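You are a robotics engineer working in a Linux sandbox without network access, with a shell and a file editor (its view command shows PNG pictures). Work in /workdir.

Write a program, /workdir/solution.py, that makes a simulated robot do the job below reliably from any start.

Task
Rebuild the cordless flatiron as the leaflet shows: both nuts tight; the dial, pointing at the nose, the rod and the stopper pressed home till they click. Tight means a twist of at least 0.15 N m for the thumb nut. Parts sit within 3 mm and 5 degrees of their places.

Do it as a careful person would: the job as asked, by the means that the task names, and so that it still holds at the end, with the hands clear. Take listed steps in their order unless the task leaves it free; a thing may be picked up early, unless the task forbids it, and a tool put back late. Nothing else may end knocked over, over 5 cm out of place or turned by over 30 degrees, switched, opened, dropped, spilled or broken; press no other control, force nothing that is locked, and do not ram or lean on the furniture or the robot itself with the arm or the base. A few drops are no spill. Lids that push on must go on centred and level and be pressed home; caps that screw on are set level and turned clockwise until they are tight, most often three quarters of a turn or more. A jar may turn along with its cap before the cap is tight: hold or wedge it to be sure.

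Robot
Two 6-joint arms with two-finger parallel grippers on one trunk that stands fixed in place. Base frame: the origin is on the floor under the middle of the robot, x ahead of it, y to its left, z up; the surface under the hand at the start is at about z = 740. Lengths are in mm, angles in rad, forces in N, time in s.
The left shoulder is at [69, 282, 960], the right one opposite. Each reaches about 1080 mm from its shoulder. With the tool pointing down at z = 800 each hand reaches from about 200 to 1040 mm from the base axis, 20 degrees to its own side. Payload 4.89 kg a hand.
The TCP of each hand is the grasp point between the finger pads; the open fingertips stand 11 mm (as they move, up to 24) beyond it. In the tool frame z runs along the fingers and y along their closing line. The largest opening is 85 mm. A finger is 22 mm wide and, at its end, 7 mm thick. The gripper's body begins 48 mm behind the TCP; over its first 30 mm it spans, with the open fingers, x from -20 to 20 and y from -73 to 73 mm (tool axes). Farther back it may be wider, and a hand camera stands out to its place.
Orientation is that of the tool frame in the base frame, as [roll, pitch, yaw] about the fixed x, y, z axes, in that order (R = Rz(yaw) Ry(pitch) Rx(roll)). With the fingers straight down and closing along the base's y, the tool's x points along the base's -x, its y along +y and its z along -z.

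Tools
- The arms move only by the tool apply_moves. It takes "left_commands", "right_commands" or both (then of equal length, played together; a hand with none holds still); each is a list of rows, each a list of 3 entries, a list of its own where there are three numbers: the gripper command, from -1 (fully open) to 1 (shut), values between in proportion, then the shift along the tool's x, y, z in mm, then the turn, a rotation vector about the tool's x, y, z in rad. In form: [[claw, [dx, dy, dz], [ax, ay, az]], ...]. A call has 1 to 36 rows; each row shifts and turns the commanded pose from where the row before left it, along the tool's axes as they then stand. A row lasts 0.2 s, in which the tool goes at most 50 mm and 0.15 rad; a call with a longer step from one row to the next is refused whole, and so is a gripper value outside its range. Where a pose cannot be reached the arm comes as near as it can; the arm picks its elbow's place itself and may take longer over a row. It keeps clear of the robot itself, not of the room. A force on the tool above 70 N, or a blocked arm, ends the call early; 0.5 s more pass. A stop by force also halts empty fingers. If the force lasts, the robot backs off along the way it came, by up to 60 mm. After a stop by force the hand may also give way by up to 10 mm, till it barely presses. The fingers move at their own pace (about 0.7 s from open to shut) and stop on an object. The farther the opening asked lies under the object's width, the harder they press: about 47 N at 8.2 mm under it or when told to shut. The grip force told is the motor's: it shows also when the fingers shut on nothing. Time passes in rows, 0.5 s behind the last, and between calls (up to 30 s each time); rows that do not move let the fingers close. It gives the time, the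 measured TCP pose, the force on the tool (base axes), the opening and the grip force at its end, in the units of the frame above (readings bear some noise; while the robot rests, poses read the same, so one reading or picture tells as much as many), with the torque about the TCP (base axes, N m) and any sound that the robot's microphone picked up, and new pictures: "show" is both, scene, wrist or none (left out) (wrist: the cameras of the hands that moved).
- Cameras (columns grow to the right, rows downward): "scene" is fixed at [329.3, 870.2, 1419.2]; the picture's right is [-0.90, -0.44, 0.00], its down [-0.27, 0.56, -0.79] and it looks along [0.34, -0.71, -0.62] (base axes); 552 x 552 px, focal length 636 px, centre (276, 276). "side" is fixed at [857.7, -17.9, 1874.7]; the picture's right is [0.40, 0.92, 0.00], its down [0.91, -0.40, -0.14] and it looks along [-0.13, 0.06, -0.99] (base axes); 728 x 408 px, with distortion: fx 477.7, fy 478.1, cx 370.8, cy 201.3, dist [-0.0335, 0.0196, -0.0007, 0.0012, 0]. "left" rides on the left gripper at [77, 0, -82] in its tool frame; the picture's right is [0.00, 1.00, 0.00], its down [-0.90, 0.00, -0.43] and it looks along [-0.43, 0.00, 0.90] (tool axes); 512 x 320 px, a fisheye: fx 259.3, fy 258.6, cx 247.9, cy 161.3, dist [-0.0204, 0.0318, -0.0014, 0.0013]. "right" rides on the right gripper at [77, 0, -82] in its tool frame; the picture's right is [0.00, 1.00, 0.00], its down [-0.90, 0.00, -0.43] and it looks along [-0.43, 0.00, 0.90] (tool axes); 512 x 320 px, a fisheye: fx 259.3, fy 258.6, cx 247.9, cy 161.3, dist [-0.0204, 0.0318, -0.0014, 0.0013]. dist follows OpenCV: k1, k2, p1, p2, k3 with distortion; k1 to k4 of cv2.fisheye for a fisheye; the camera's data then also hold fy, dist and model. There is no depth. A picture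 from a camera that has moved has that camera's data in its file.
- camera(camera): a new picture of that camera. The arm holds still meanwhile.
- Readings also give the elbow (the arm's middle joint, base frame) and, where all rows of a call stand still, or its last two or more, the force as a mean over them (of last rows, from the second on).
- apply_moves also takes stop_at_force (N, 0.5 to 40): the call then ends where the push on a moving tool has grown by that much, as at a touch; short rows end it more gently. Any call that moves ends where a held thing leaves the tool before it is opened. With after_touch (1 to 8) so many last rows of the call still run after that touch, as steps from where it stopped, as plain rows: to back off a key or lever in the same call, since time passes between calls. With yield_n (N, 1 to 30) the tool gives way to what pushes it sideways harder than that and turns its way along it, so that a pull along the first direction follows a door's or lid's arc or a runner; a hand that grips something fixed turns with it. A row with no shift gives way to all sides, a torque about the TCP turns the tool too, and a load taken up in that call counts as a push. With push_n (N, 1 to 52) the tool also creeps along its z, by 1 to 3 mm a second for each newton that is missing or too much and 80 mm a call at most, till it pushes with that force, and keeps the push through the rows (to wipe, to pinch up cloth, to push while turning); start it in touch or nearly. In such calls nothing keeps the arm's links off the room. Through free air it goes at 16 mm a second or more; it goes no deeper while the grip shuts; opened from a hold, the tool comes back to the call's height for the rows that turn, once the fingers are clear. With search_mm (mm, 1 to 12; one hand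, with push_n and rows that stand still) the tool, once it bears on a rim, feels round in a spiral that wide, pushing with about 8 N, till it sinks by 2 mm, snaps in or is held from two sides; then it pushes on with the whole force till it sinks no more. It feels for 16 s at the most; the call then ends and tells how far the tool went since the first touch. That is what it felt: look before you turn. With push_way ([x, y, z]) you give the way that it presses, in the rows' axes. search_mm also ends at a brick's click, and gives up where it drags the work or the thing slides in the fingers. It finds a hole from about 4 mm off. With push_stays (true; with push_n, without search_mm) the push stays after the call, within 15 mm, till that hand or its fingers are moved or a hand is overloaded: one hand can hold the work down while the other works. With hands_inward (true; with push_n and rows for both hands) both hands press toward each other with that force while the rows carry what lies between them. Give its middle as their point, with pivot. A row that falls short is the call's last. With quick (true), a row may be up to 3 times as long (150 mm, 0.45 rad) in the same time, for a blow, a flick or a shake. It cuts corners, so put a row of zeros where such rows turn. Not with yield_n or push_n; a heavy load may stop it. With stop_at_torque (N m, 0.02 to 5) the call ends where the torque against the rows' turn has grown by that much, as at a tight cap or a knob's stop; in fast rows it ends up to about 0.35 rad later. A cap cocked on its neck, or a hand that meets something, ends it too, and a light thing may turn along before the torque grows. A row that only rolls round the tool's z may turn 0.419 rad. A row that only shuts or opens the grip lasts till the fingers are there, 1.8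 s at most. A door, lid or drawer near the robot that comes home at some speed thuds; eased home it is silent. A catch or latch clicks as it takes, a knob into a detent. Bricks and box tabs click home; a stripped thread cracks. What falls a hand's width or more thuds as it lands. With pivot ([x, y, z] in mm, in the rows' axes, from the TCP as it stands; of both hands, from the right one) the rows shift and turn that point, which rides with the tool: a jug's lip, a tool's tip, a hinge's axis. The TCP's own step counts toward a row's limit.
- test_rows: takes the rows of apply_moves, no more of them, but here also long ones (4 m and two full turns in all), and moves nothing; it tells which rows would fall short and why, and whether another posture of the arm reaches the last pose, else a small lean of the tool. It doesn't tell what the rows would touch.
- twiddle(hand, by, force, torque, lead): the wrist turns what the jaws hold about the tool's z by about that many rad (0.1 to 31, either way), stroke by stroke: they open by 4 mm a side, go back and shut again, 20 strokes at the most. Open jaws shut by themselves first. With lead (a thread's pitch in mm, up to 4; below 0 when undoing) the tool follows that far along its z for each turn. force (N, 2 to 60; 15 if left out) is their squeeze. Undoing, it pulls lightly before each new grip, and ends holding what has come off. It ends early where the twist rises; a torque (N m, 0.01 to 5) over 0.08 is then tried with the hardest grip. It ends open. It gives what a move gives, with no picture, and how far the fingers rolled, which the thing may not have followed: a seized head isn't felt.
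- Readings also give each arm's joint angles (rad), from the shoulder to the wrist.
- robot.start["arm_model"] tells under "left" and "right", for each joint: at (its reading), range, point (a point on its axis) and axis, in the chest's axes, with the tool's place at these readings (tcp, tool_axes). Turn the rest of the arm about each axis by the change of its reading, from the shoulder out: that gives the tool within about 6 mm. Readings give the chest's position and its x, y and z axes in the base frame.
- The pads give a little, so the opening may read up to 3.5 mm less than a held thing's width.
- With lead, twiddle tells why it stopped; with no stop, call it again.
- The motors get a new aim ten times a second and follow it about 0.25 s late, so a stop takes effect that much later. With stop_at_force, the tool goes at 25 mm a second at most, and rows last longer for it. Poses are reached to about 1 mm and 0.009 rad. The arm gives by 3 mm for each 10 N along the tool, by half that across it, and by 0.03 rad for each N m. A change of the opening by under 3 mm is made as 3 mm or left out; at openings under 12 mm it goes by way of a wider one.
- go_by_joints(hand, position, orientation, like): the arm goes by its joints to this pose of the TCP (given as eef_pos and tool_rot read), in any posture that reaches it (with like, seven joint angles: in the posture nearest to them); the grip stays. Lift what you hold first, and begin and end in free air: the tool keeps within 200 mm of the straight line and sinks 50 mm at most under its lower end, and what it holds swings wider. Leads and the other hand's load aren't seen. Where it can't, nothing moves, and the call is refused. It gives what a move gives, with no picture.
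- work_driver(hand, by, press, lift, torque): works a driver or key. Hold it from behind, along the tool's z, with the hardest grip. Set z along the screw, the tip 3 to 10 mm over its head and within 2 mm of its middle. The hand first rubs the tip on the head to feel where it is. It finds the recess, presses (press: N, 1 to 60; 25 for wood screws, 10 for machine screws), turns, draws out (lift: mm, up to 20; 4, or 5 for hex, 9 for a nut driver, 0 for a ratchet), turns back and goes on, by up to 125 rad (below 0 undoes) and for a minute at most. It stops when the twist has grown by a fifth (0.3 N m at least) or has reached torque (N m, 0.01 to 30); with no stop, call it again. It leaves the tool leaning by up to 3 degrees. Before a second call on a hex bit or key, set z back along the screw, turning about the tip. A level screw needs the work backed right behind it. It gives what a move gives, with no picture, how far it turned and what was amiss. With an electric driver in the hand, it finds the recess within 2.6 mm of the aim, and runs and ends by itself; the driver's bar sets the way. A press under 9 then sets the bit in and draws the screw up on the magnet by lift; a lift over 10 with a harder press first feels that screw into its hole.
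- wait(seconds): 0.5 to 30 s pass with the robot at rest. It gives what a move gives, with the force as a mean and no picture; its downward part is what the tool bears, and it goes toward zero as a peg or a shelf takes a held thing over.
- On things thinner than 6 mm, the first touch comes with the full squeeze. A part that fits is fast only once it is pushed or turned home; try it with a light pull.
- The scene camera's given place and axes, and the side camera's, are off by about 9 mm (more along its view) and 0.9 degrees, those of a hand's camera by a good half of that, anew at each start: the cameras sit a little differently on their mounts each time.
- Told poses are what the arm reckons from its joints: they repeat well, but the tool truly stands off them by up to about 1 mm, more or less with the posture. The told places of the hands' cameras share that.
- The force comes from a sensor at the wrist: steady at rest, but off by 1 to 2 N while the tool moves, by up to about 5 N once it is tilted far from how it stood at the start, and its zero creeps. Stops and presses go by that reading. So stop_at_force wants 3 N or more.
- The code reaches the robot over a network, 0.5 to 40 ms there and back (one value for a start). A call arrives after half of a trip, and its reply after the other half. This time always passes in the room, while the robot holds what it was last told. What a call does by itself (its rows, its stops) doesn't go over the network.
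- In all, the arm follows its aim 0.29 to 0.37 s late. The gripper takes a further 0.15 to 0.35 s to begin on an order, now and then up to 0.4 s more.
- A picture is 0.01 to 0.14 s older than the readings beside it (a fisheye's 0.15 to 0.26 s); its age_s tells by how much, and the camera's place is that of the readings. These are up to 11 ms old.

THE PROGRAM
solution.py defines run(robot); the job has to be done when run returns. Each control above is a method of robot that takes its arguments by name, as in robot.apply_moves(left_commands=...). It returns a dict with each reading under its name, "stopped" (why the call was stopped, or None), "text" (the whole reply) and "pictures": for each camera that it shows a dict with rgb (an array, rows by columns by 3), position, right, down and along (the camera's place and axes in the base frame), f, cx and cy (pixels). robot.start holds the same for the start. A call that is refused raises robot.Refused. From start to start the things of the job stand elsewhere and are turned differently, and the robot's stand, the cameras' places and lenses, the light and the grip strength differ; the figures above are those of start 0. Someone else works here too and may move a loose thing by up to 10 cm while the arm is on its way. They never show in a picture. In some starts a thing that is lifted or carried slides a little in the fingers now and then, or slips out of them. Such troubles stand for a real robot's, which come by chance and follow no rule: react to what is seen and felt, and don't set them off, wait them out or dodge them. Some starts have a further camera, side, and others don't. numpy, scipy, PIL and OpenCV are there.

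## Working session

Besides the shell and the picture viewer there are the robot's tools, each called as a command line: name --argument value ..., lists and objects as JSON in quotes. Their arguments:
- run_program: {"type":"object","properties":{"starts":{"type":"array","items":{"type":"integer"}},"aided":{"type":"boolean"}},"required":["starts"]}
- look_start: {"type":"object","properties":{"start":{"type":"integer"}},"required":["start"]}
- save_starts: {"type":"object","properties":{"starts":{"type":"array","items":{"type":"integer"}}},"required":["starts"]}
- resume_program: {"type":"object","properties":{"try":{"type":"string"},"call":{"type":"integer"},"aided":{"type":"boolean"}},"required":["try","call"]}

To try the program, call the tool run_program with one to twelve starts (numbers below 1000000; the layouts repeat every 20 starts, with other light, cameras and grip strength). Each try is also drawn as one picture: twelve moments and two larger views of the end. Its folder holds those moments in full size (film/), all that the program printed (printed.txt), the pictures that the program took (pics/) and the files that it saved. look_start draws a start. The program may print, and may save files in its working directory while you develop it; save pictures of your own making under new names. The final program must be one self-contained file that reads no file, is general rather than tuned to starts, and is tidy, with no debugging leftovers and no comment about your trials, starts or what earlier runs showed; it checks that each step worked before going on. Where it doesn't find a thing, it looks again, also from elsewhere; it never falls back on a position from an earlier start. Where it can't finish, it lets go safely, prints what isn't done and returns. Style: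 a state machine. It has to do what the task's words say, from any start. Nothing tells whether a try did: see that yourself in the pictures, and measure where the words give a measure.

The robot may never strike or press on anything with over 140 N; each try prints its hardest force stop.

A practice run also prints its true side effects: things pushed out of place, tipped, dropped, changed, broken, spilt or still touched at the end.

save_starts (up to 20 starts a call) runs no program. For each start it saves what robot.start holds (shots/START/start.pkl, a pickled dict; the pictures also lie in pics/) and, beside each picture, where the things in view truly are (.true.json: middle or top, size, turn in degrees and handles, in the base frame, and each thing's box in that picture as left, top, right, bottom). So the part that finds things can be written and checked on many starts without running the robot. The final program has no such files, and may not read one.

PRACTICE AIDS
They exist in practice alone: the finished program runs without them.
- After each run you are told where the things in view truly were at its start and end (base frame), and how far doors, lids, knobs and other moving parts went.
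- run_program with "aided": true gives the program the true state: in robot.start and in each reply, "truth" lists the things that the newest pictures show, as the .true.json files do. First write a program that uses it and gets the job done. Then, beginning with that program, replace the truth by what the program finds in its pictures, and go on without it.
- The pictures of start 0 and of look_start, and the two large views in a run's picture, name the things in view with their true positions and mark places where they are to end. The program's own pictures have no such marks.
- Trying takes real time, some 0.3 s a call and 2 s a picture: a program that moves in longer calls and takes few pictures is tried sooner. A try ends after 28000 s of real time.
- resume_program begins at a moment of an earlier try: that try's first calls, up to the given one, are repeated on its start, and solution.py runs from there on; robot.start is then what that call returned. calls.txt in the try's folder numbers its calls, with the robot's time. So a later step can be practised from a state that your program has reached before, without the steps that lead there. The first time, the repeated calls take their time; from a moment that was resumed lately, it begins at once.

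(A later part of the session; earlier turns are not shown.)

View /workdir/m_scene0.png

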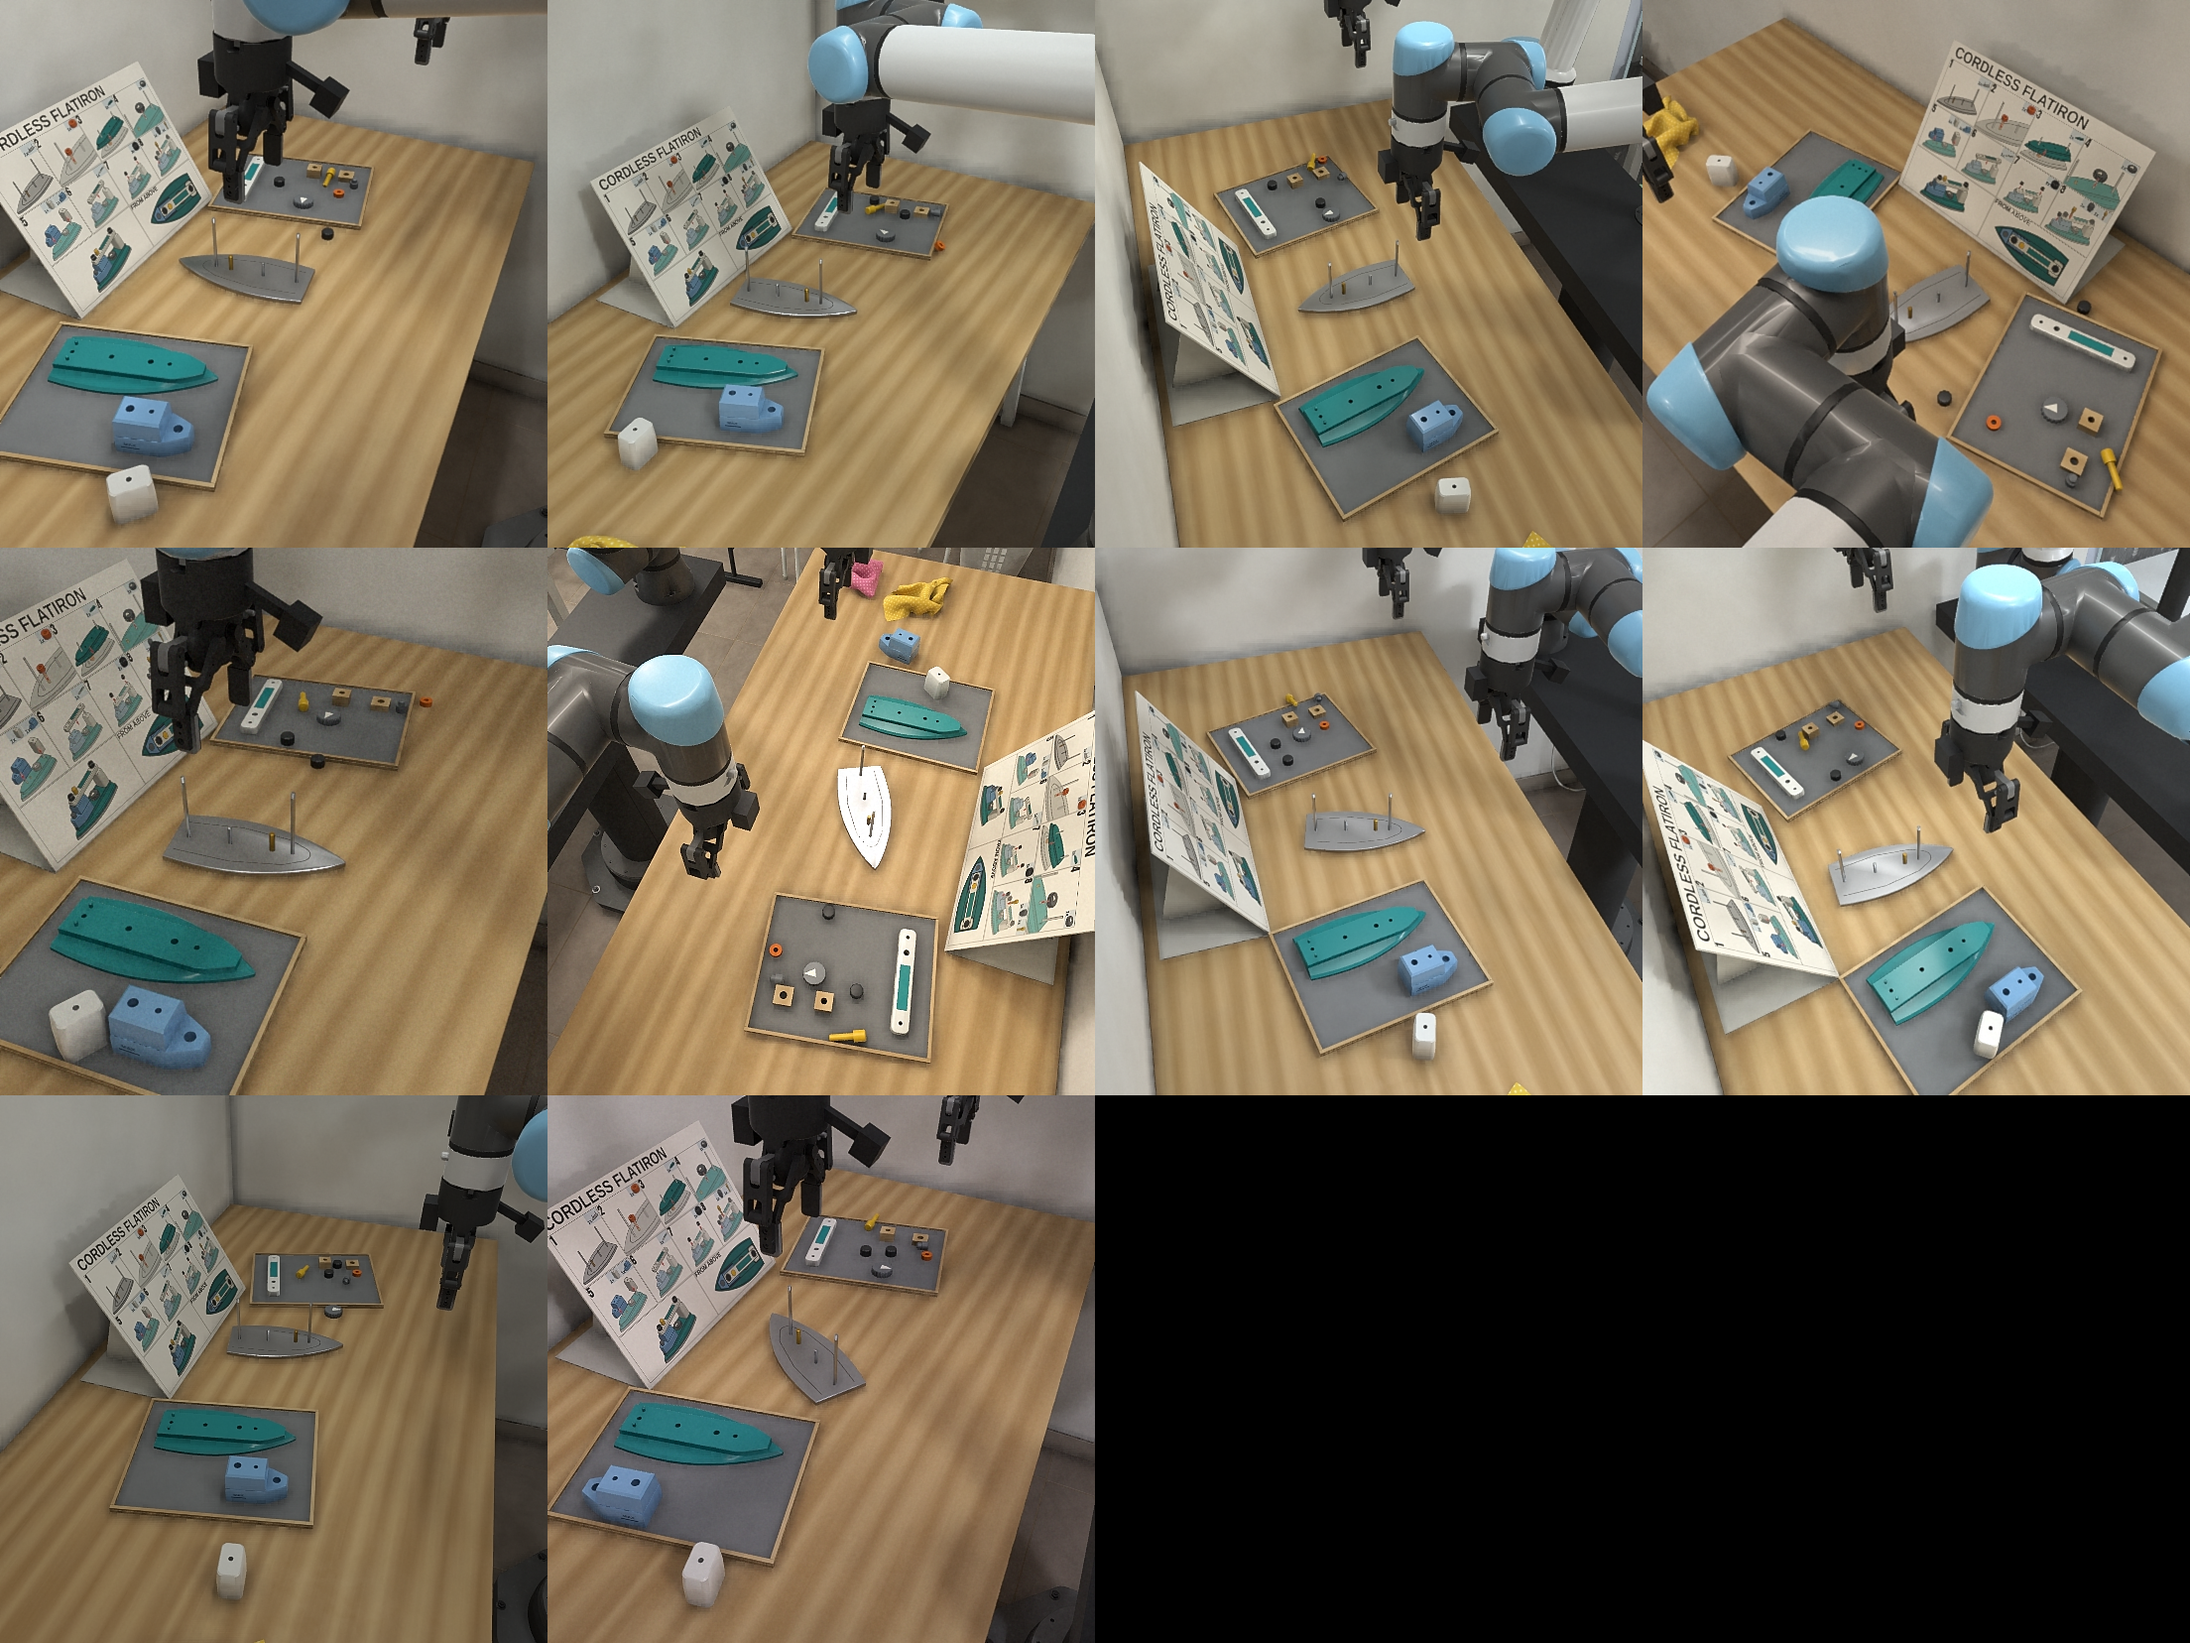

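```bash
mkdir -p /workdir/dev && cd /workdir/dev && cat > lib0.py <<'E'
import numpy as np, pickle, time
from scipy.spatial.transform import Rotation as Rot
def rpy(a): return Rot.from_euler('xyz',a).as_matrix()
def rz(a): return Rot.from_rotvec([0,0,a]).as_matrix()
def ry(a): return Rot.from_rotvec([0,a,0]).as_matrix()
def rx(a): return Rot.from_rotvec([a,0,0]).as_matrix()
DOWN=np.diag([-1.,1,-1])
D=np.pi/180
class B:
    def __init__(s,robot):
        s.r=robot; s.last=robot.start; s.claw={'left':-1,'right':-1}; s.pics=[]
    def pose(s,h): return np.array(s.last[h+'_eef_pos'],float), rpy(s.last[h+'_tool_rot'])
    def rows(s,h,p,R,step=45,turn=0.14):
        p0,R0=s.pose(h); p=np.array(p,float)
        rv=Rot.from_matrix(R0.T@R).as_rotvec()
        n=int(max(1,np.ceil(np.linalg.norm(p-p0)/step),np.ceil(np.linalg.norm(rv)/turn)))
        out=[]
        for i in range(n):
            Ri=R0@Rot.from_rotvec(rv*i/n).as_matrix()
            out.append([s.claw[h],list(map(float,Ri.T@(p-p0)/n)),list(map(float,rv/n))])
        return out
    def move(s,h,p,R=None,step=45,turn=0.14,**kw):
        if R is None: R=s.pose(h)[1]
        rows=s.rows(h,p,R,step,turn)
        for i in range(0,len(rows),36):
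            s.last=s.r.apply_moves(**{h+'_commands':rows[i:i+36]},**kw)
            if s.last['stopped']: print('STOP',s.last['stopped']); break
        return s.last
    def grip(s,h,w,n=1):
        s.claw[h]=float(np.clip(1-2*w/85,-1,1))
        s.last=s.r.apply_moves(**{h+'_commands':[[s.claw[h],[0,0,0],[0,0,0]]]*n})
        return s.last
    def pic(s,c,tag=''):
        r=s.r.camera(camera=c); p=r['pictures'][c]; p['tag']=tag; p['cam']=c
        if c in('left','right'): p['tool']=s.pose(c)
        if 'truth' in r: p['truth']=r['truth']
        s.pics.append(p); s.lastpic=r
        return p
    def look(s,h,target,dist,yaw,pitch,tag=''):
        R=rz(yaw)@ry(-(pitch-0.4445))@DOWN
        along=R@np.array([-0.43,0,0.903])
        p=np.array(target)-along*dist-R@np.array([77,0,-82])
        s.move(h,p,R); e=np.linalg.norm(s.pose(h)[0]-p)
        print(tag,'err',round(e,1),np.round(p))
        return s.pic(h,tag)
    def save(s): pickle.dump(s.pics,open('views.pkl','wb'))
E
cat > e1.py <<'E'
def run(robot):
    b=B(robot)
    print(robot.start.get('truth'))
    b.move('right',[450,-400,1100],DOWN)
    print(b.last['text']); print(b.last.keys())
    for z,x in((930,930),(860,890),(790,860)):
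        for y in (240,150,50,-40):
            b.look('left',[x,y,z],190,0,55*D,f'leaf{z}_{y}')
    print(b.lastpic['text'], b.lastpic.keys())
    b.look('left',[900,100,870],330,0,60*D,'leafall')
    b.save()
E
cat lib0.py e1.py > ../solution.py
```

```text
(no output)
```

run_program --starts '[7]' --aided true

```text
start 7: the program ran to its end; ended at 26 s after 27 calls; force stops 0; side effects: none; picture: runs/002_start7/film.png
truly, at the start (base frame, mm): soleplate middle [652.0, 158.0, 795.0], turned -8.0 degrees; steam gasket middle [548.0, -237.0, 751.0], turned 51.0 degrees; iron skirt middle [670.0, 364.0, 759.0], turned 8.0 degrees; water tank middle [589.0, 470.0, 773.0], turned 8.0 degrees; heel block middle [670.0, 507.0, 773.0], turned 135.0 degrees; iron handle middle [770.0, -179.0, 754.0], turned -77.0 degrees; thermostat dial middle [601.0, -143.0, 752.0], turned -156.0 degrees; thumb nut middle [724.0, -289.0, 754.0], turned -103.0 degrees; thumb nut middle [661.0, -111.0, 754.0], turned -145.0 degrees; anti-scale rod middle [684.0, -250.0, 754.0], turned -98.0 degrees; filler stopper middle [571.0, -330.0, 755.0], turned 51.0 degrees; housing tray middle [663.0, 414.0, 745.0], turned -82.0 degrees; fittings tray middle [673.0, -202.0, 753.0], turned -77.0 degrees; leaflet middle [926.0, 100.0, 873.0], turned -90.0 degrees
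truly, at the end (base frame, mm): soleplate middle [652.0, 158.0, 795.0], turned -8.0 degrees; steam gasket middle [548.0, -237.0, 751.0], turned 51.0 degrees; iron skirt middle [670.0, 364.0, 759.0], turned 8.0 degrees; water tank middle [589.0, 470.0, 773.0], turned 8.0 degrees; heel block middle [670.0, 507.0, 773.0], turned 135.0 degrees; iron handle middle [770.0, -179.0, 754.0], turned -77.0 degrees; thermostat dial middle [601.0, -143.0, 752.0], turned -156.0 degrees; thumb nut middle [724.0, -289.0, 754.0], turned -103.0 degrees; thumb nut middle [661.0, -111.0, 754.0], turned -145.0 degrees; anti-scale rod middle [684.0, -250.0, 754.0], turned -98.0 degrees; filler stopper middle [571.0, -330.0, 755.0], turned 51.0 degrees; leaflet middle [926.0, 100.0, 873.0], turned -90.0 degrees; fittings tray middle [673.0, -202.0, 753.0], turned -77.0 degrees; housing tray middle [663.0, 414.0, 745.0], turned -82.0 degrees
 0, 'foot_top_z': [746.0, 762.0]}, {'name': 'anti-scale rod', 'centre': [684.0, -250.0, 754.0], 'size': [18.0, 18.0, 60.0], 'yaw': -98.0, 'tilt': 84, 'foot_top_z': [742.0, 766.0]}, {'name': 'filler stopper', 'centre': [571.0, -330.0, 755.0], 'size': [18.0, 18.0, 23.0], 'yaw': 51.0, 'tilt': 92, 'foot_top_z': [742.0, 768.0]}, {'name': 'housing tray', 'centre': [663.0, 414.0, 745.0], 'size': [250.0, 310.0, 11.0], 'yaw': -82.0, 'tilt': 0, 'foot_top_z': [740.0, 751.0]}, {'name': 'fittings tray', 'centre': [673.0, -202.0, 753.0], 'size': [250.0, 310.0, 26.0], 'yaw': -77.0, 'tilt': 0, 'foot_top_z': [740.0, 766.0]}, {'name': 'leaflet', 'centre': [926.0, 100.0, 873.0], 'size': [420.0, 193.0, 265.0], 'yaw': -90.0, 'tilt': 0, 'foot_top_z': [740.0, 1005.0]}]
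time: 2.1
left_eef_pos: [596.0, 301.2, 1055.6]
left_tool_rot: [-3.141, 0.002, 3.14]
left_force: [-0.7, 0.0, 0.3]
left_wrist_torque: [0.01, -0.1, 0.0]
left_width: 85.1
left_finger_force: 0.1
left_joint angles: [-0.028, 0.117, 0.0, 1.672, 1.789, 1.571, -0.03]
left_elbow: [109.9, 414.0, 1382.1]
right_eef_pos: [449.8, -400.2, 1099.8]
right_tool_rot: [3.136, 0.0, -3.142]
right_force: [-0.3, 0.4, 0.1]
right_wrist_torque: [-0.07, -0.05, 0.01]
right_width: 85.1
right_finger_force: 0.1
right_joint angles: [-0.302, -0.297, 0.0, 1.929, 1.63, 1.566, -0.302]
right_elbow: [-56.9, -375.9, 1366.0]
right joints allow a turn about the tool's z of: [3.316, -2.618]
chest position: [0.0, -0.1, 960.0]
chest axes: [[1.0, -0.0001, 0.0], [0.0001, 1.0, 0.0], [0.0, 0.0, 1.0]]
dict_keys(['stopped', 'text', 'time', 'left_eef_pos', 'left_tool_rot', 'left_force', 'left_wrist_torque', 'left_width', 'left_finger_force', 'left_joint angles', 'left_elbow', 'right_eef_pos', 'right_tool_rot', 'right_force', 'right_wrist_torque', 'right_width', 'right_finger_force', 'right_joint angles', 'right_elbow', "right joints allow a turn about the tool's z of", 'chest position', 'chest axes', 'truth', 'pictures'])
leaf930_240 err 0.8 [ 882.  240. 1006.]
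leaf930_150 err 1.1 [ 882.  150. 1006.]
leaf930_50 err 0.7 [ 882.   50. 1006.]
leaf930_-40 err 0.6 [ 882.  -40. 1006.]
leaf860_240 err 1.8 [842. 240. 936.]
leaf860_150 err 0.6 [842. 150. 936.]
leaf860_50 err 0.5 [842.  50. 936.]
leaf860_-40 err 0.4 [842. -40. 936.]
leaf790_240 err 1.7 [812. 240. 866.]
leaf790_150 err 0.9 [812. 150. 866.]
leaf790_50 err 0.9 [812.  50. 866.]
leaf790_-40 err 0.9 [812. -40. 866.]
taken dict_keys(['stopped', 'text', 'taken', 'truth', 'pictures'])
leafall err 1.7 [ 724.  100. 1011.]
```

```bash
cd /workdir && ls runs/* runs/002_start7/*; python3 -c "
import pickle,numpy as np
from PIL import Image
import glob
P=pickle.load(open(glob.glob('runs/002_start7/**/views.pkl',recursive=True)[0],'rb'))
W=Image.new('RGB',(512*4,320*4))
for i,p in enumerate(P):
    W.paste(Image.fromarray(p['rgb']).rotate(180),((i%4)*512,(i//4)*320))
W.save('m.png')
"
```

```text
runs/002_start7/calls.txt
runs/002_start7/film.png
runs/002_start7/printed.txt
runs/002_start7/solution.py
runs/002_start7/views.pkl

runs/002_start7:
calls.txt
film
film.png
pics
printed.txt
solution.py
views.pkl

runs/002_start7/film:
00_0s.png
01_0s.png
02_6s.png
03_6s.png
04_12s.png
05_12s.png
06_20s.png
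07_20s.png
08_26s.png
09_26s.png
10_26s.png
11_26s.png

runs/002_start7/pics:
000_left.json
000_left.png
000_right.json
000_right.png
000_scene.json
000_scene.png
000_side.json
000_side.png
003_left.json
003_left.png
006_left.json
006_left.png
008_left.json
008_left.png
010_left.json
010_left.png
013_left.json
013_left.png
015_left.json
015_left.png
017_left.json
017_left.png
019_left.json
019_left.png
022_left.json
022_left.png
024_left.json
024_left.png
026_left.json
026_left.png
028_left.json
028_left.png
031_left.json
031_left.png
```

View /workdir/m.png

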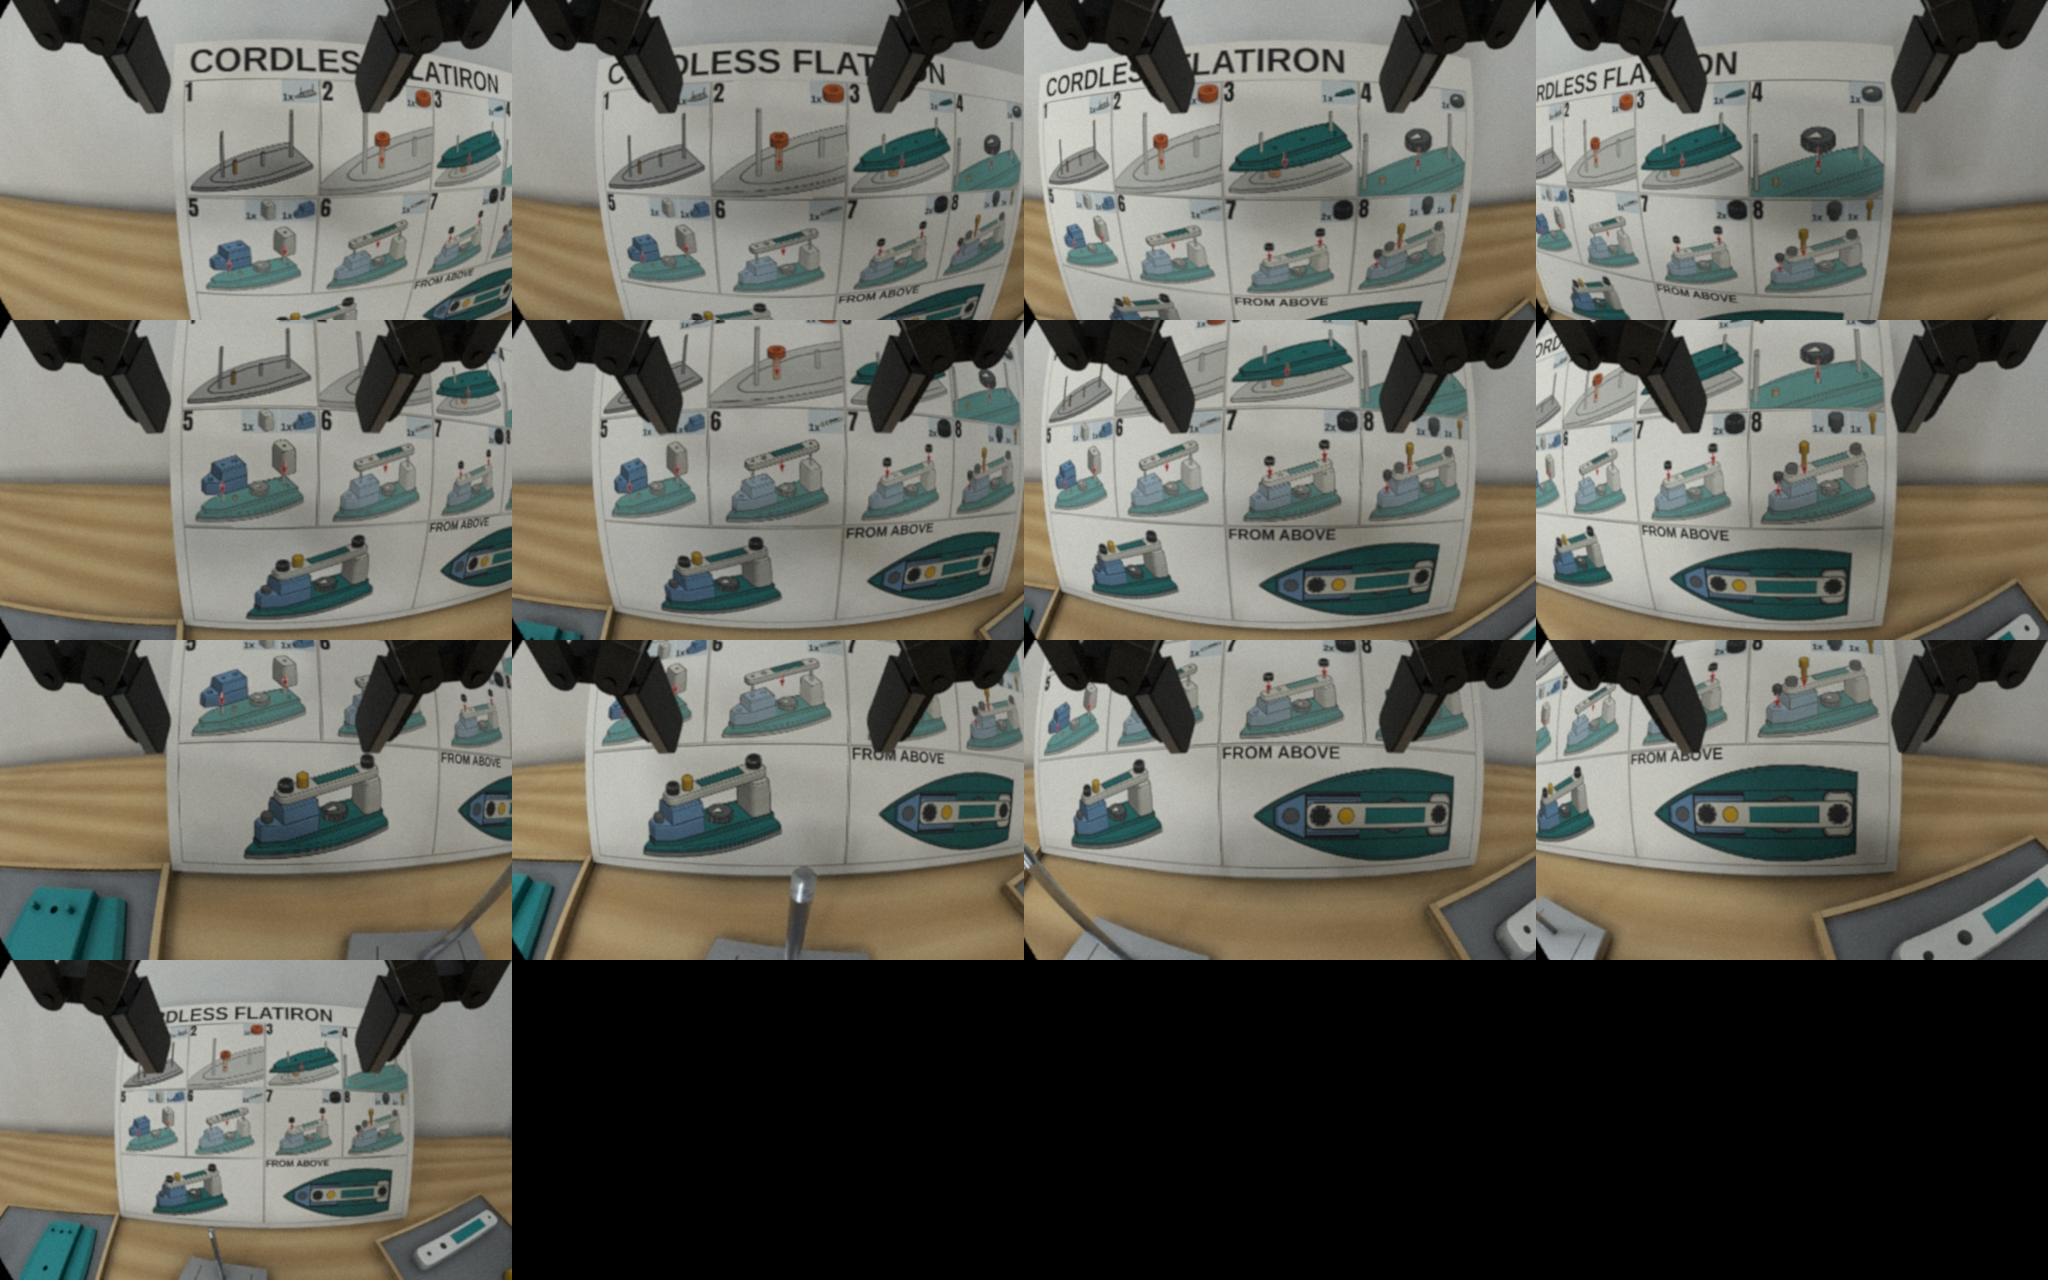

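```bash
cd /workdir && python3 -c "
import pickle,numpy as np,cv2
from PIL import Image
W=Image.new('RGB',(512*4,320*5))
for s in range(20):
    d=pickle.load(open(f'shots/{s}/start.pkl','rb'))
    p=d['pictures']['right']
    W.paste(Image.fromarray(p['rgb']),((s%4)*512,(s//4)*320))
    o=[]
    for c in ('left','right'):
        p=d['pictures'][c]; g=p['rgb'].mean(2).astype(np.float32)
        g1=np.hypot(*np.gradient(cv2.GaussianBlur(g,(0,0),0.7))); g2=np.hypot(*np.gradient(cv2.GaussianBlur(g,(0,0),2.5)))
        n=np.median(np.abs(g-cv2.GaussianBlur(g,(0,0),1.0)))
        o+=[c,round(float(np.percentile(g1,99.5)/np.percentile(g2,99.5)),2),round(float(n),2),round(float(g.mean())),p['f'],p['cx'],p['cy'],p['dist'][0]]
    print(s,*o)
W.save('m.png')
"
```

```text
0 left 2.38 1.07 113 259.3 247.9 161.3 -0.0204 right 2.05 0.68 135 259.3 247.9 161.3 -0.0204
1 left 2.53 0.64 143 259.3 247.9 161.3 -0.0204 right 2.23 0.87 125 259.3 247.9 161.3 -0.0204
2 left 2.51 1.22 128 259.3 247.9 161.3 -0.0204 right 1.94 0.59 110 259.3 247.9 161.3 -0.0204
3 left 2.11 1.39 125 259.3 247.9 161.3 -0.0204 right 2.57 0.88 134 259.3 247.9 161.3 -0.0204
4 left 2.66 0.72 119 259.3 247.9 161.3 -0.0204 right 1.97 0.8 123 259.3 247.9 161.3 -0.0204
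5 left 2.05 0.52 131 259.3 247.9 161.3 -0.0204 right 2.4 0.7 147 259.3 247.9 161.3 -0.0204
6 left 2.53 0.98 162 259.3 247.9 161.3 -0.0204 right 2.33 0.91 150 259.3 247.9 161.3 -0.0204
7 left 2.08 1.1 128 259.3 247.9 161.3 -0.0204 right 2.21 1.11 107 259.3 247.9 161.3 -0.0204
8 left 2.12 0.51 126 259.3 247.9 161.3 -0.0204 right 2.47 0.82 115 259.3 247.9 161.3 -0.0204
9 left 1.88 0.92 131 259.3 247.9 161.3 -0.0204 right 2.18 1.25 111 259.3 247.9 161.3 -0.0204
10 left 2.48 1.33 108 259.3 247.9 161.3 -0.0204 right 2.28 1.01 119 259.3 247.9 161.3 -0.0204
11 left 2.58 1.16 156 259.3 247.9 161.3 -0.0204 right 2.3 0.58 108 259.3 247.9 161.3 -0.0204
12 left 2.15 0.81 128 259.3 247.9 161.3 -0.0204 right 2.48 0.51 116 259.3 247.9 161.3 -0.0204
13 left 2.47 0.84 126 259.3 247.9 161.3 -0.0204 right 2.13 1.07 125 259.3 247.9 161.3 -0.0204
14 left 2.26 1.22 148 259.3 247.9 161.3 -0.0204 right 1.99 1.13 143 259.3 247.9 161.3 -0.0204
15 left 2.17 0.71 112 259.3 247.9 161.3 -0.0204 right 2.03 0.7 115 259.3 247.9 161.3 -0.0204
16 left 2.13 1.09 136 259.3 247.9 161.3 -0.0204 right 2.16 0.64 126 259.3 247.9 161.3 -0.0204
17 left 2.14 0.75 131 259.3 247.9 161.3 -0.0204 right 2.4 0.52 117 259.3 247.9 161.3 -0.0204
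18 left 2.3 0.8 108 259.3 247.9 161.3 -0.0204 right 2.08 1.08 108 259.3 247.9 161.3 -0.0204
19 left 2.35 0.85 130 259.3 247.9 161.3 -0.0204 right 2.43 1.17 122 259.3 247.9 161.3 -0.0204
```

View /workdir/m.png

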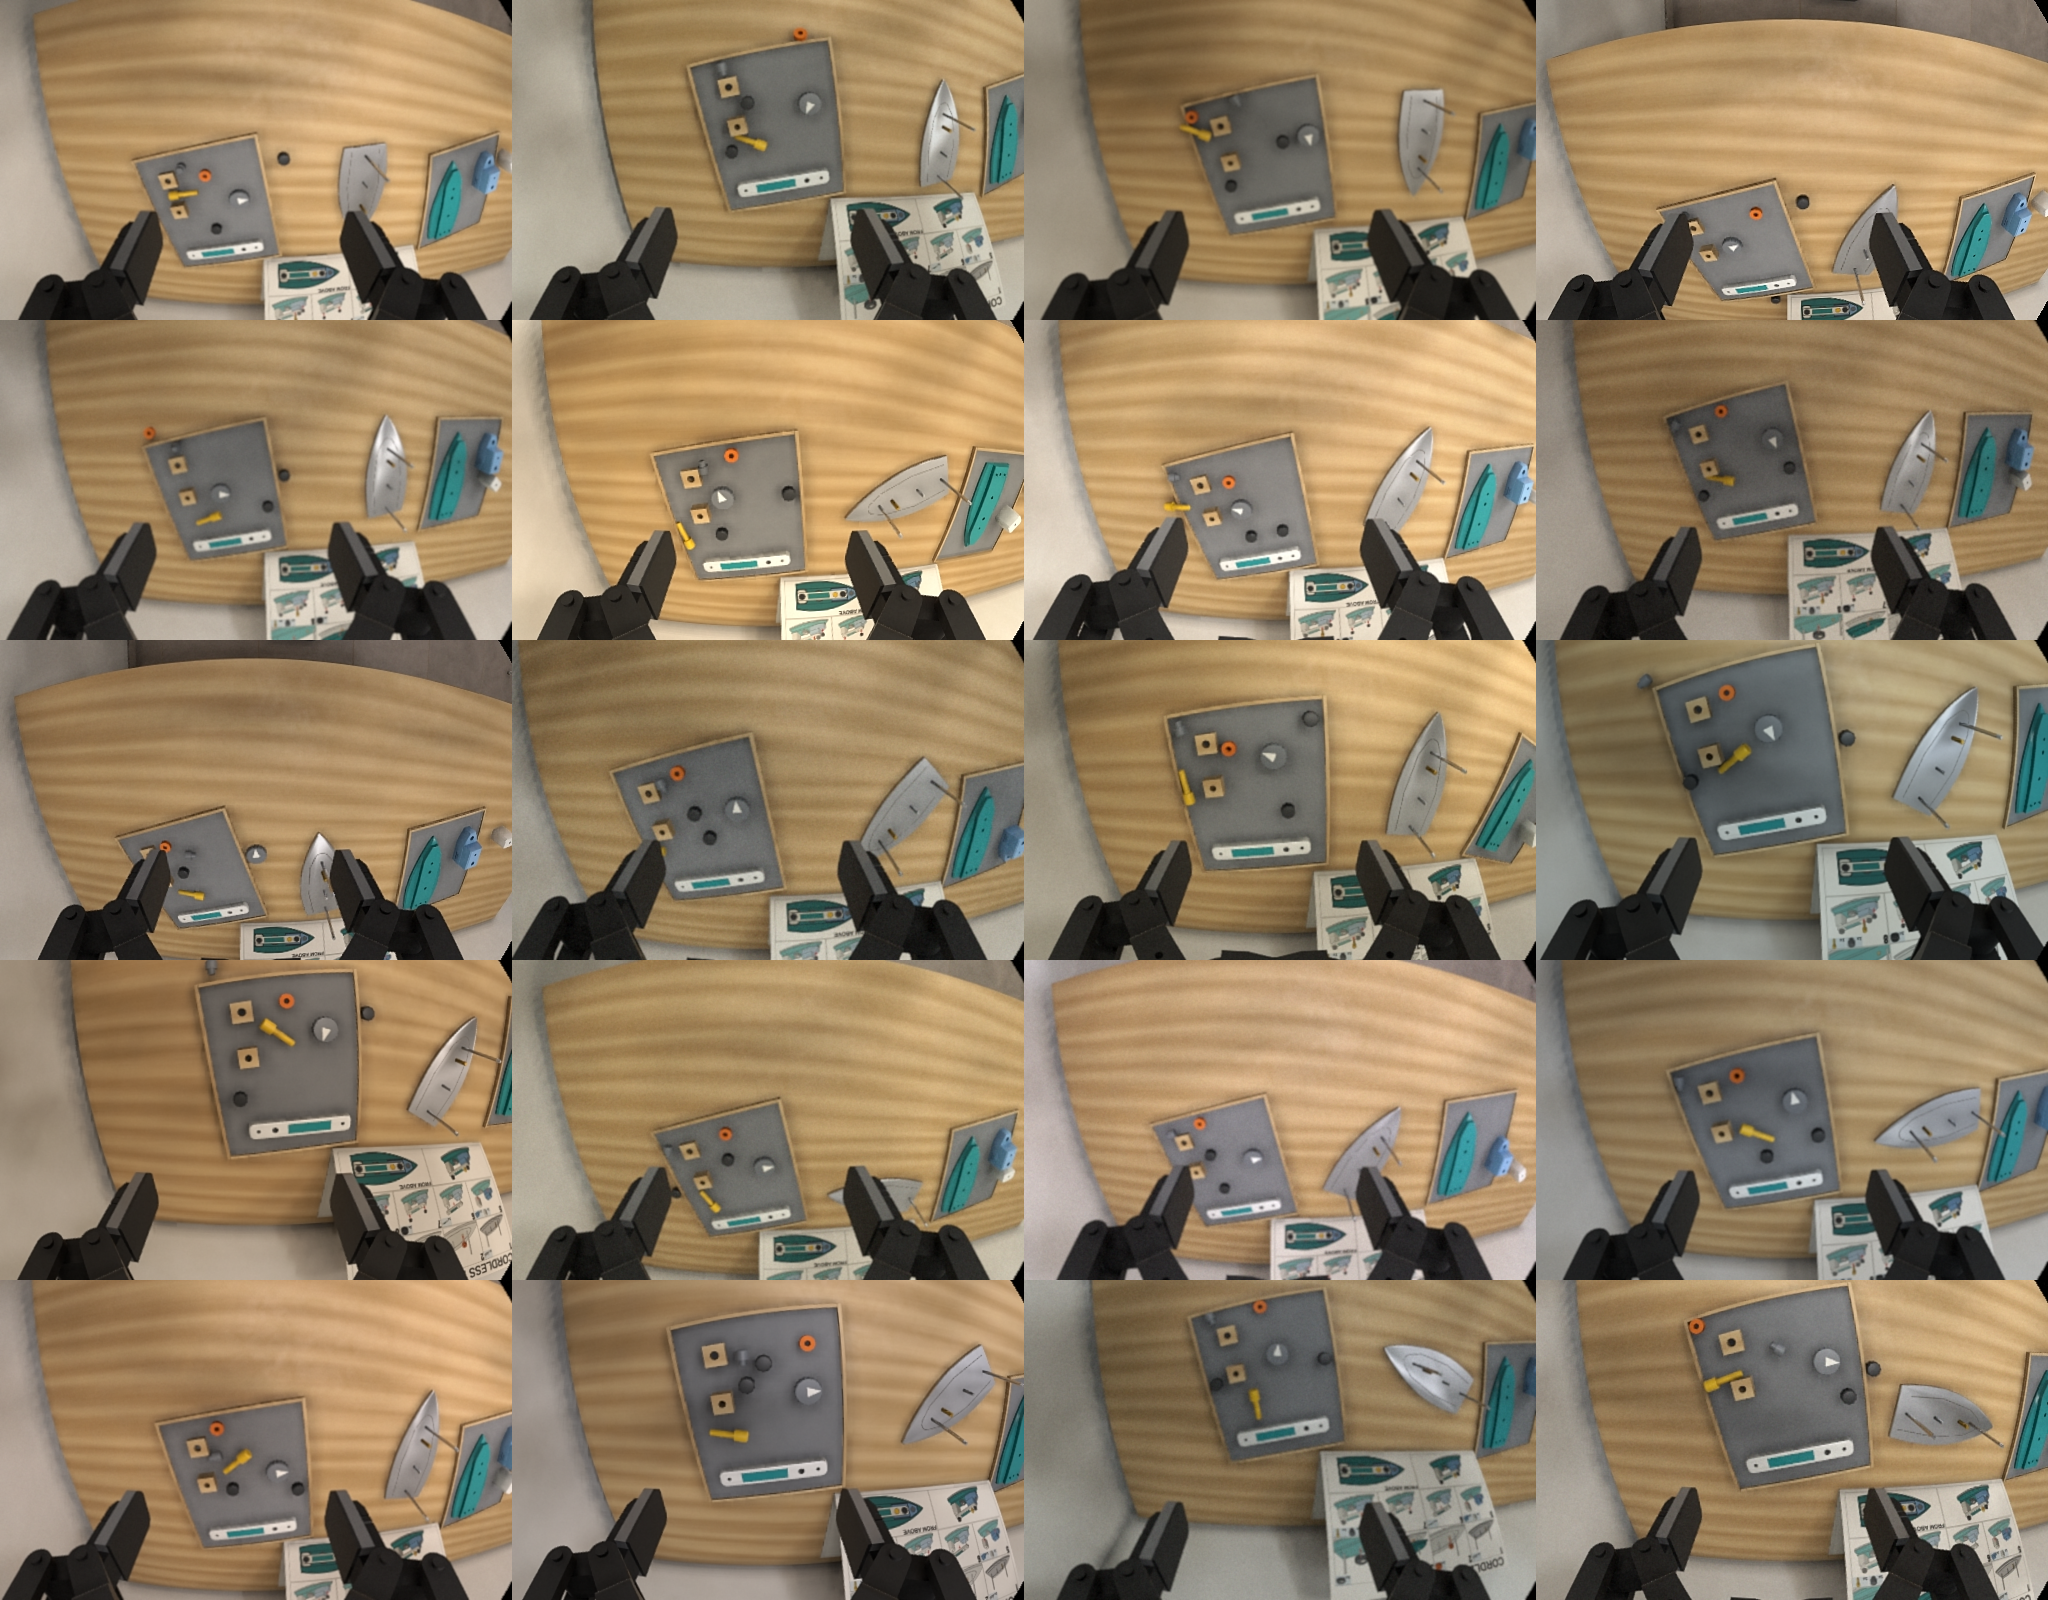

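```bash
cd /workdir/dev && cat >> lib0.py <<'E'
def tip(w): return 11+np.sqrt(57.5**2-(w/2-5.5)**2)-44
def wrap(a,p=2*np.pi): return (a+p/2)%p-p/2
def thing(tr,name,k=0): return [t for t in tr if t['name']==name][k]
E
cat > e2.py <<'E'
def run(robot):
    b=B(robot); tr=robot.start['truth']
    P=np.array([470,0,1000.])
    def station(h,d,tag=None,pitch=-90*D,T=P):
        s=1 if h=='left' else -1
        R=rz(s*90*D)@ry(-(pitch-0.4445))@DOWN
        along=R@np.array([-0.43,0,0.903])
        b.move(h,T-along*d-R@np.array([77,0,-82]),R)
        if tag: 
            p=b.pic(h,tag); p['other']=b.pose('left' if h=='right' else 'right'); p['w']=b.last[('left' if h=='right' else 'right')+'_width']
    b.move('left',[470,330,1050],DOWN); b.move('right',[470,-330,1050],DOWN)
    for w in (85,52,24,0):
        b.grip('right',w); b.move('right',[420,-200,740+tip(w)+8],DOWN)
        r=b.move('right',[420,-200,740+tip(w)-8],DOWN,step=1,stop_at_force=4)
        print('touch',w,r['right_width'],r['right_eef_pos'],r['right_force'],tip(w))
        if w==0: print(r['text'])
        b.move('right',[420,-200,800],DOWN)
    b.move('right',[470,-330,1050],DOWN); b.grip('right',85)
    for h,name,w,dz,dy,per in (('left','iron skirt',56,14,0,np.pi),('left','water tank',52,12,0,np.pi),('left','heel block',52,30,0,np.pi),
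            ('right','iron handle',30,3,0,np.pi),('right','thermostat dial',42,3,0,np.pi/2),('right','thumb nut',24,3,0,np.pi/2),('right','steam gasket',22,3,0,np.pi/2),('right','anti-scale rod',10,6,0,np.pi),('right','filler stopper',18,5,0,np.pi)):
        o='right' if h=='left' else 'left'; s=1 if h=='left' else -1
        t=thing(tr,name); c=np.array(t['centre']); yaw=wrap(t['yaw']*D,per)
        if name in ('iron skirt','iron handle'):
            b.move(h,[470,s*330,1050],DOWN); b.move(o,[470,-s*330,1050],DOWN); b.grip(o,85); station(o,300)
        b.grip(h,85)
        b.move(h,[c[0]-30,c[1],960],DOWN)
        for yw,pt in ((-60,15),(0,25),(60,15)):
            b.look(h,[c[0],c[1],t['foot_top_z'][1]],150,yw*D,pt*D,name+' table')
        if name in('anti-scale rod','filler stopper'): continue
        R=rz(yaw)@DOWN; z=t['foot_top_z'][0]+dz+tip(w)
        b.move(h,[c[0],c[1],z+70],R); b.grip(h,min(85,w+16)); b.move(h,[c[0],c[1],z],R,stop_at_force=10)
        r=b.grip(h,w-8); print(name,'width',r[h+'_width'],r[h+'_finger_force'],r[h+'_force'])
        r=b.move(h,[c[0],c[1],1000],R); r=robot.wait(seconds=1); print('weight',r[h+'_force'])
        for yw in (0,-s*45,-s*90):
            b.move(h,P+[0,0,30],rz(yw*D)@DOWN)
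            station(o,(280 if yw else 200) if 'iron' in name else 185,name+' side')
            station(o,300)
        for tl in (60,90):
            R2=rx(-s*tl*D)@DOWN
            b.move(h,P-R2[:,2]*(tip(w)+dz),R2)
            station(o,140 if tl==90 else 160,name+' under')
        station(o,300)
        b.move(h,[c[0]-50,c[1],1000],R); b.move(h,[c[0],c[1],z+40],R); b.move(h,[c[0],c[1],z],R,stop_at_force=5); b.grip(h,w+16); b.move(h,[c[0],c[1],950],R)
        r=robot.wait(seconds=1); print('empty',r[h+'_force'])
        b.save()
    b.save()
E
cat lib0.py e2.py > ../solution.py
```

```text
(no output)
```

run_program --starts '[12]' --aided true

```text
start 12: the program ran to its end; ended at 482 s after 317 calls; force stops 0; side effects: none; picture: runs/003_start12/film.png
truly, at the start (base frame, mm): soleplate middle [655.0, 25.0, 795.0], turned -23.0 degrees; steam gasket middle [569.0, -312.0, 751.0], turned 30.0 degrees; iron skirt middle [628.0, 263.0, 759.0], turned 4.0 degrees; water tank middle [554.0, 373.0, 773.0], turned 4.0 degrees; heel block middle [564.0, 484.0, 767.0], turned -159.0 degrees; iron handle middle [776.0, -279.0, 754.0], turned 96.0 degrees; thermostat dial middle [610.0, -251.0, 752.0], turned 167.0 degrees; thumb nut middle [578.0, -180.0, 748.0], turned 110.0 degrees; thumb nut middle [728.0, -382.0, 754.0], turned 112.0 degrees; anti-scale rod middle [620.0, -324.0, 754.0], turned 56.0 degrees; filler stopper middle [517.0, -423.0, 749.0], turned -103.0 degrees; fittings tray middle [678.0, -305.0, 753.0], turned -82.0 degrees; housing tray middle [624.0, 313.0, 745.0], turned -86.0 degrees
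truly, at the end (base frame, mm): soleplate middle [655.0, 25.0, 795.0], turned -23.0 degrees; steam gasket middle [567.0, -310.0, 751.0], turned 30.0 degrees; iron skirt middle [645.0, 245.0, 759.0], turned 22.0 degrees; water tank middle [555.0, 305.0, 773.0], turned -17.0 degrees; heel block middle [564.0, 484.0, 767.0], turned -159.0 degrees; iron handle middle [776.0, -280.0, 754.0], turned 96.0 degrees; thermostat dial middle [611.0, -250.0, 752.0], turned 167.0 degrees; thumb nut middle [571.0, -174.0, 748.0], turned 111.0 degrees; thumb nut middle [726.0, -383.0, 754.0], turned 111.0 degrees; anti-scale rod middle [622.0, -325.0, 754.0], turned -19.0 degrees; filler stopper middle [517.0, -423.0, 749.0], turned -103.0 degrees; fittings tray middle [678.0, -306.0, 753.0], turned -83.0 degrees; housing tray middle [624.0, 312.0, 745.0], turned -86.0 degrees
1.]
water tank table err 0.5 [567. 373. 854.]
water tank table err 1.0 [565. 392. 851.]
water tank width 52.0 38.7 [-0.1, 0.1, 0.5]
weight [0.5, -0.3, -1.1]
empty [0.5, 0.0, -0.2]
heel block table err 0.8 [575. 465. 845.]
heel block table err 0.4 [577. 484. 848.]
heel block table err 0.6 [575. 503. 845.]
heel block width 50.0 30.1 [0.1, -0.2, 0.3]
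weight [0.0, -0.4, -0.5]
empty [-0.3, 0.1, -0.6]
iron handle table err 1.1 [ 787. -298.  812.]
iron handle table err 1.3 [ 789. -279.  815.]
iron handle table err 0.8 [ 787. -260.  812.]
iron handle width 30.0 38.2 [0.2, 0.3, -0.5]
weight [-0.6, 0.2, -1.4]
STOP stopped in row 4 (left hand): the arm was blocked (forearm on something outside); the commanded pose is now the measured one
STOP stopped in row 1 (left hand): the arm was blocked (forearm on something outside); the commanded pose is now the measured one
empty [-0.1, -0.3, -0.6]
thermostat dial table err 1.6 [ 621. -270.  809.]
thermostat dial table err 1.0 [ 623. -251.  812.]
thermostat dial table err 0.1 [ 621. -232.  809.]
thermostat dial width 42.0 37.7 [-0.4, 0.3, 0.3]
weight [-0.9, -0.4, -0.8]
STOP stopped in row 4 (left hand): the arm was blocked; the commanded pose is now the measured one
empty [-0.3, -0.4, -0.8]
thumb nut table err 0.4 [ 589. -199.  806.]
thumb nut table err 0.6 [ 591. -180.  809.]
thumb nut table err 1.1 [ 589. -161.  806.]
STOP stopped in row 2 (right hand): the force on the tool changed by as much as was asked; the commanded pose now lies on the row's line, as far along as the tool got
thumb nut width 24.0 38.2 [-1.3, -1.2, 4.8]
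weight [-0.5, 0.2, -0.5]
STOP stopped in row 11 (right hand): the force on the tool changed by as much as was asked; the commanded pose now lies on the row's line, as far along as the tool got
empty [-0.4, -0.3, -1.0]
steam gasket table err 0.6 [ 580. -331.  805.]
steam gasket table err 0.6 [ 582. -312.  808.]
steam gasket table err 0.6 [ 580. -293.  805.]
steam gasket width 18.0 20.3 [-0.6, 0.4, -0.1]
weight [-0.6, 0.1, -1.5]
STOP stopped in row 12 (right hand): the force on the tool changed by as much as was asked; the commanded pose now lies on the row's line, as far along as the tool got
empty [0.0, 0.1, -1.1]
anti-scale rod table err 0.7 [ 631. -343.  816.]
anti-scale rod table err 1.1 [ 633. -324.  819.]
anti-scale rod table err 1.0 [ 631. -305.  816.]
filler stopper table err 0.5 [ 528. -442.  810.]
filler stopper table err 1.3 [ 530. -423.  813.]
filler stopper table err 0.6 [ 528. -404.  810.]
```

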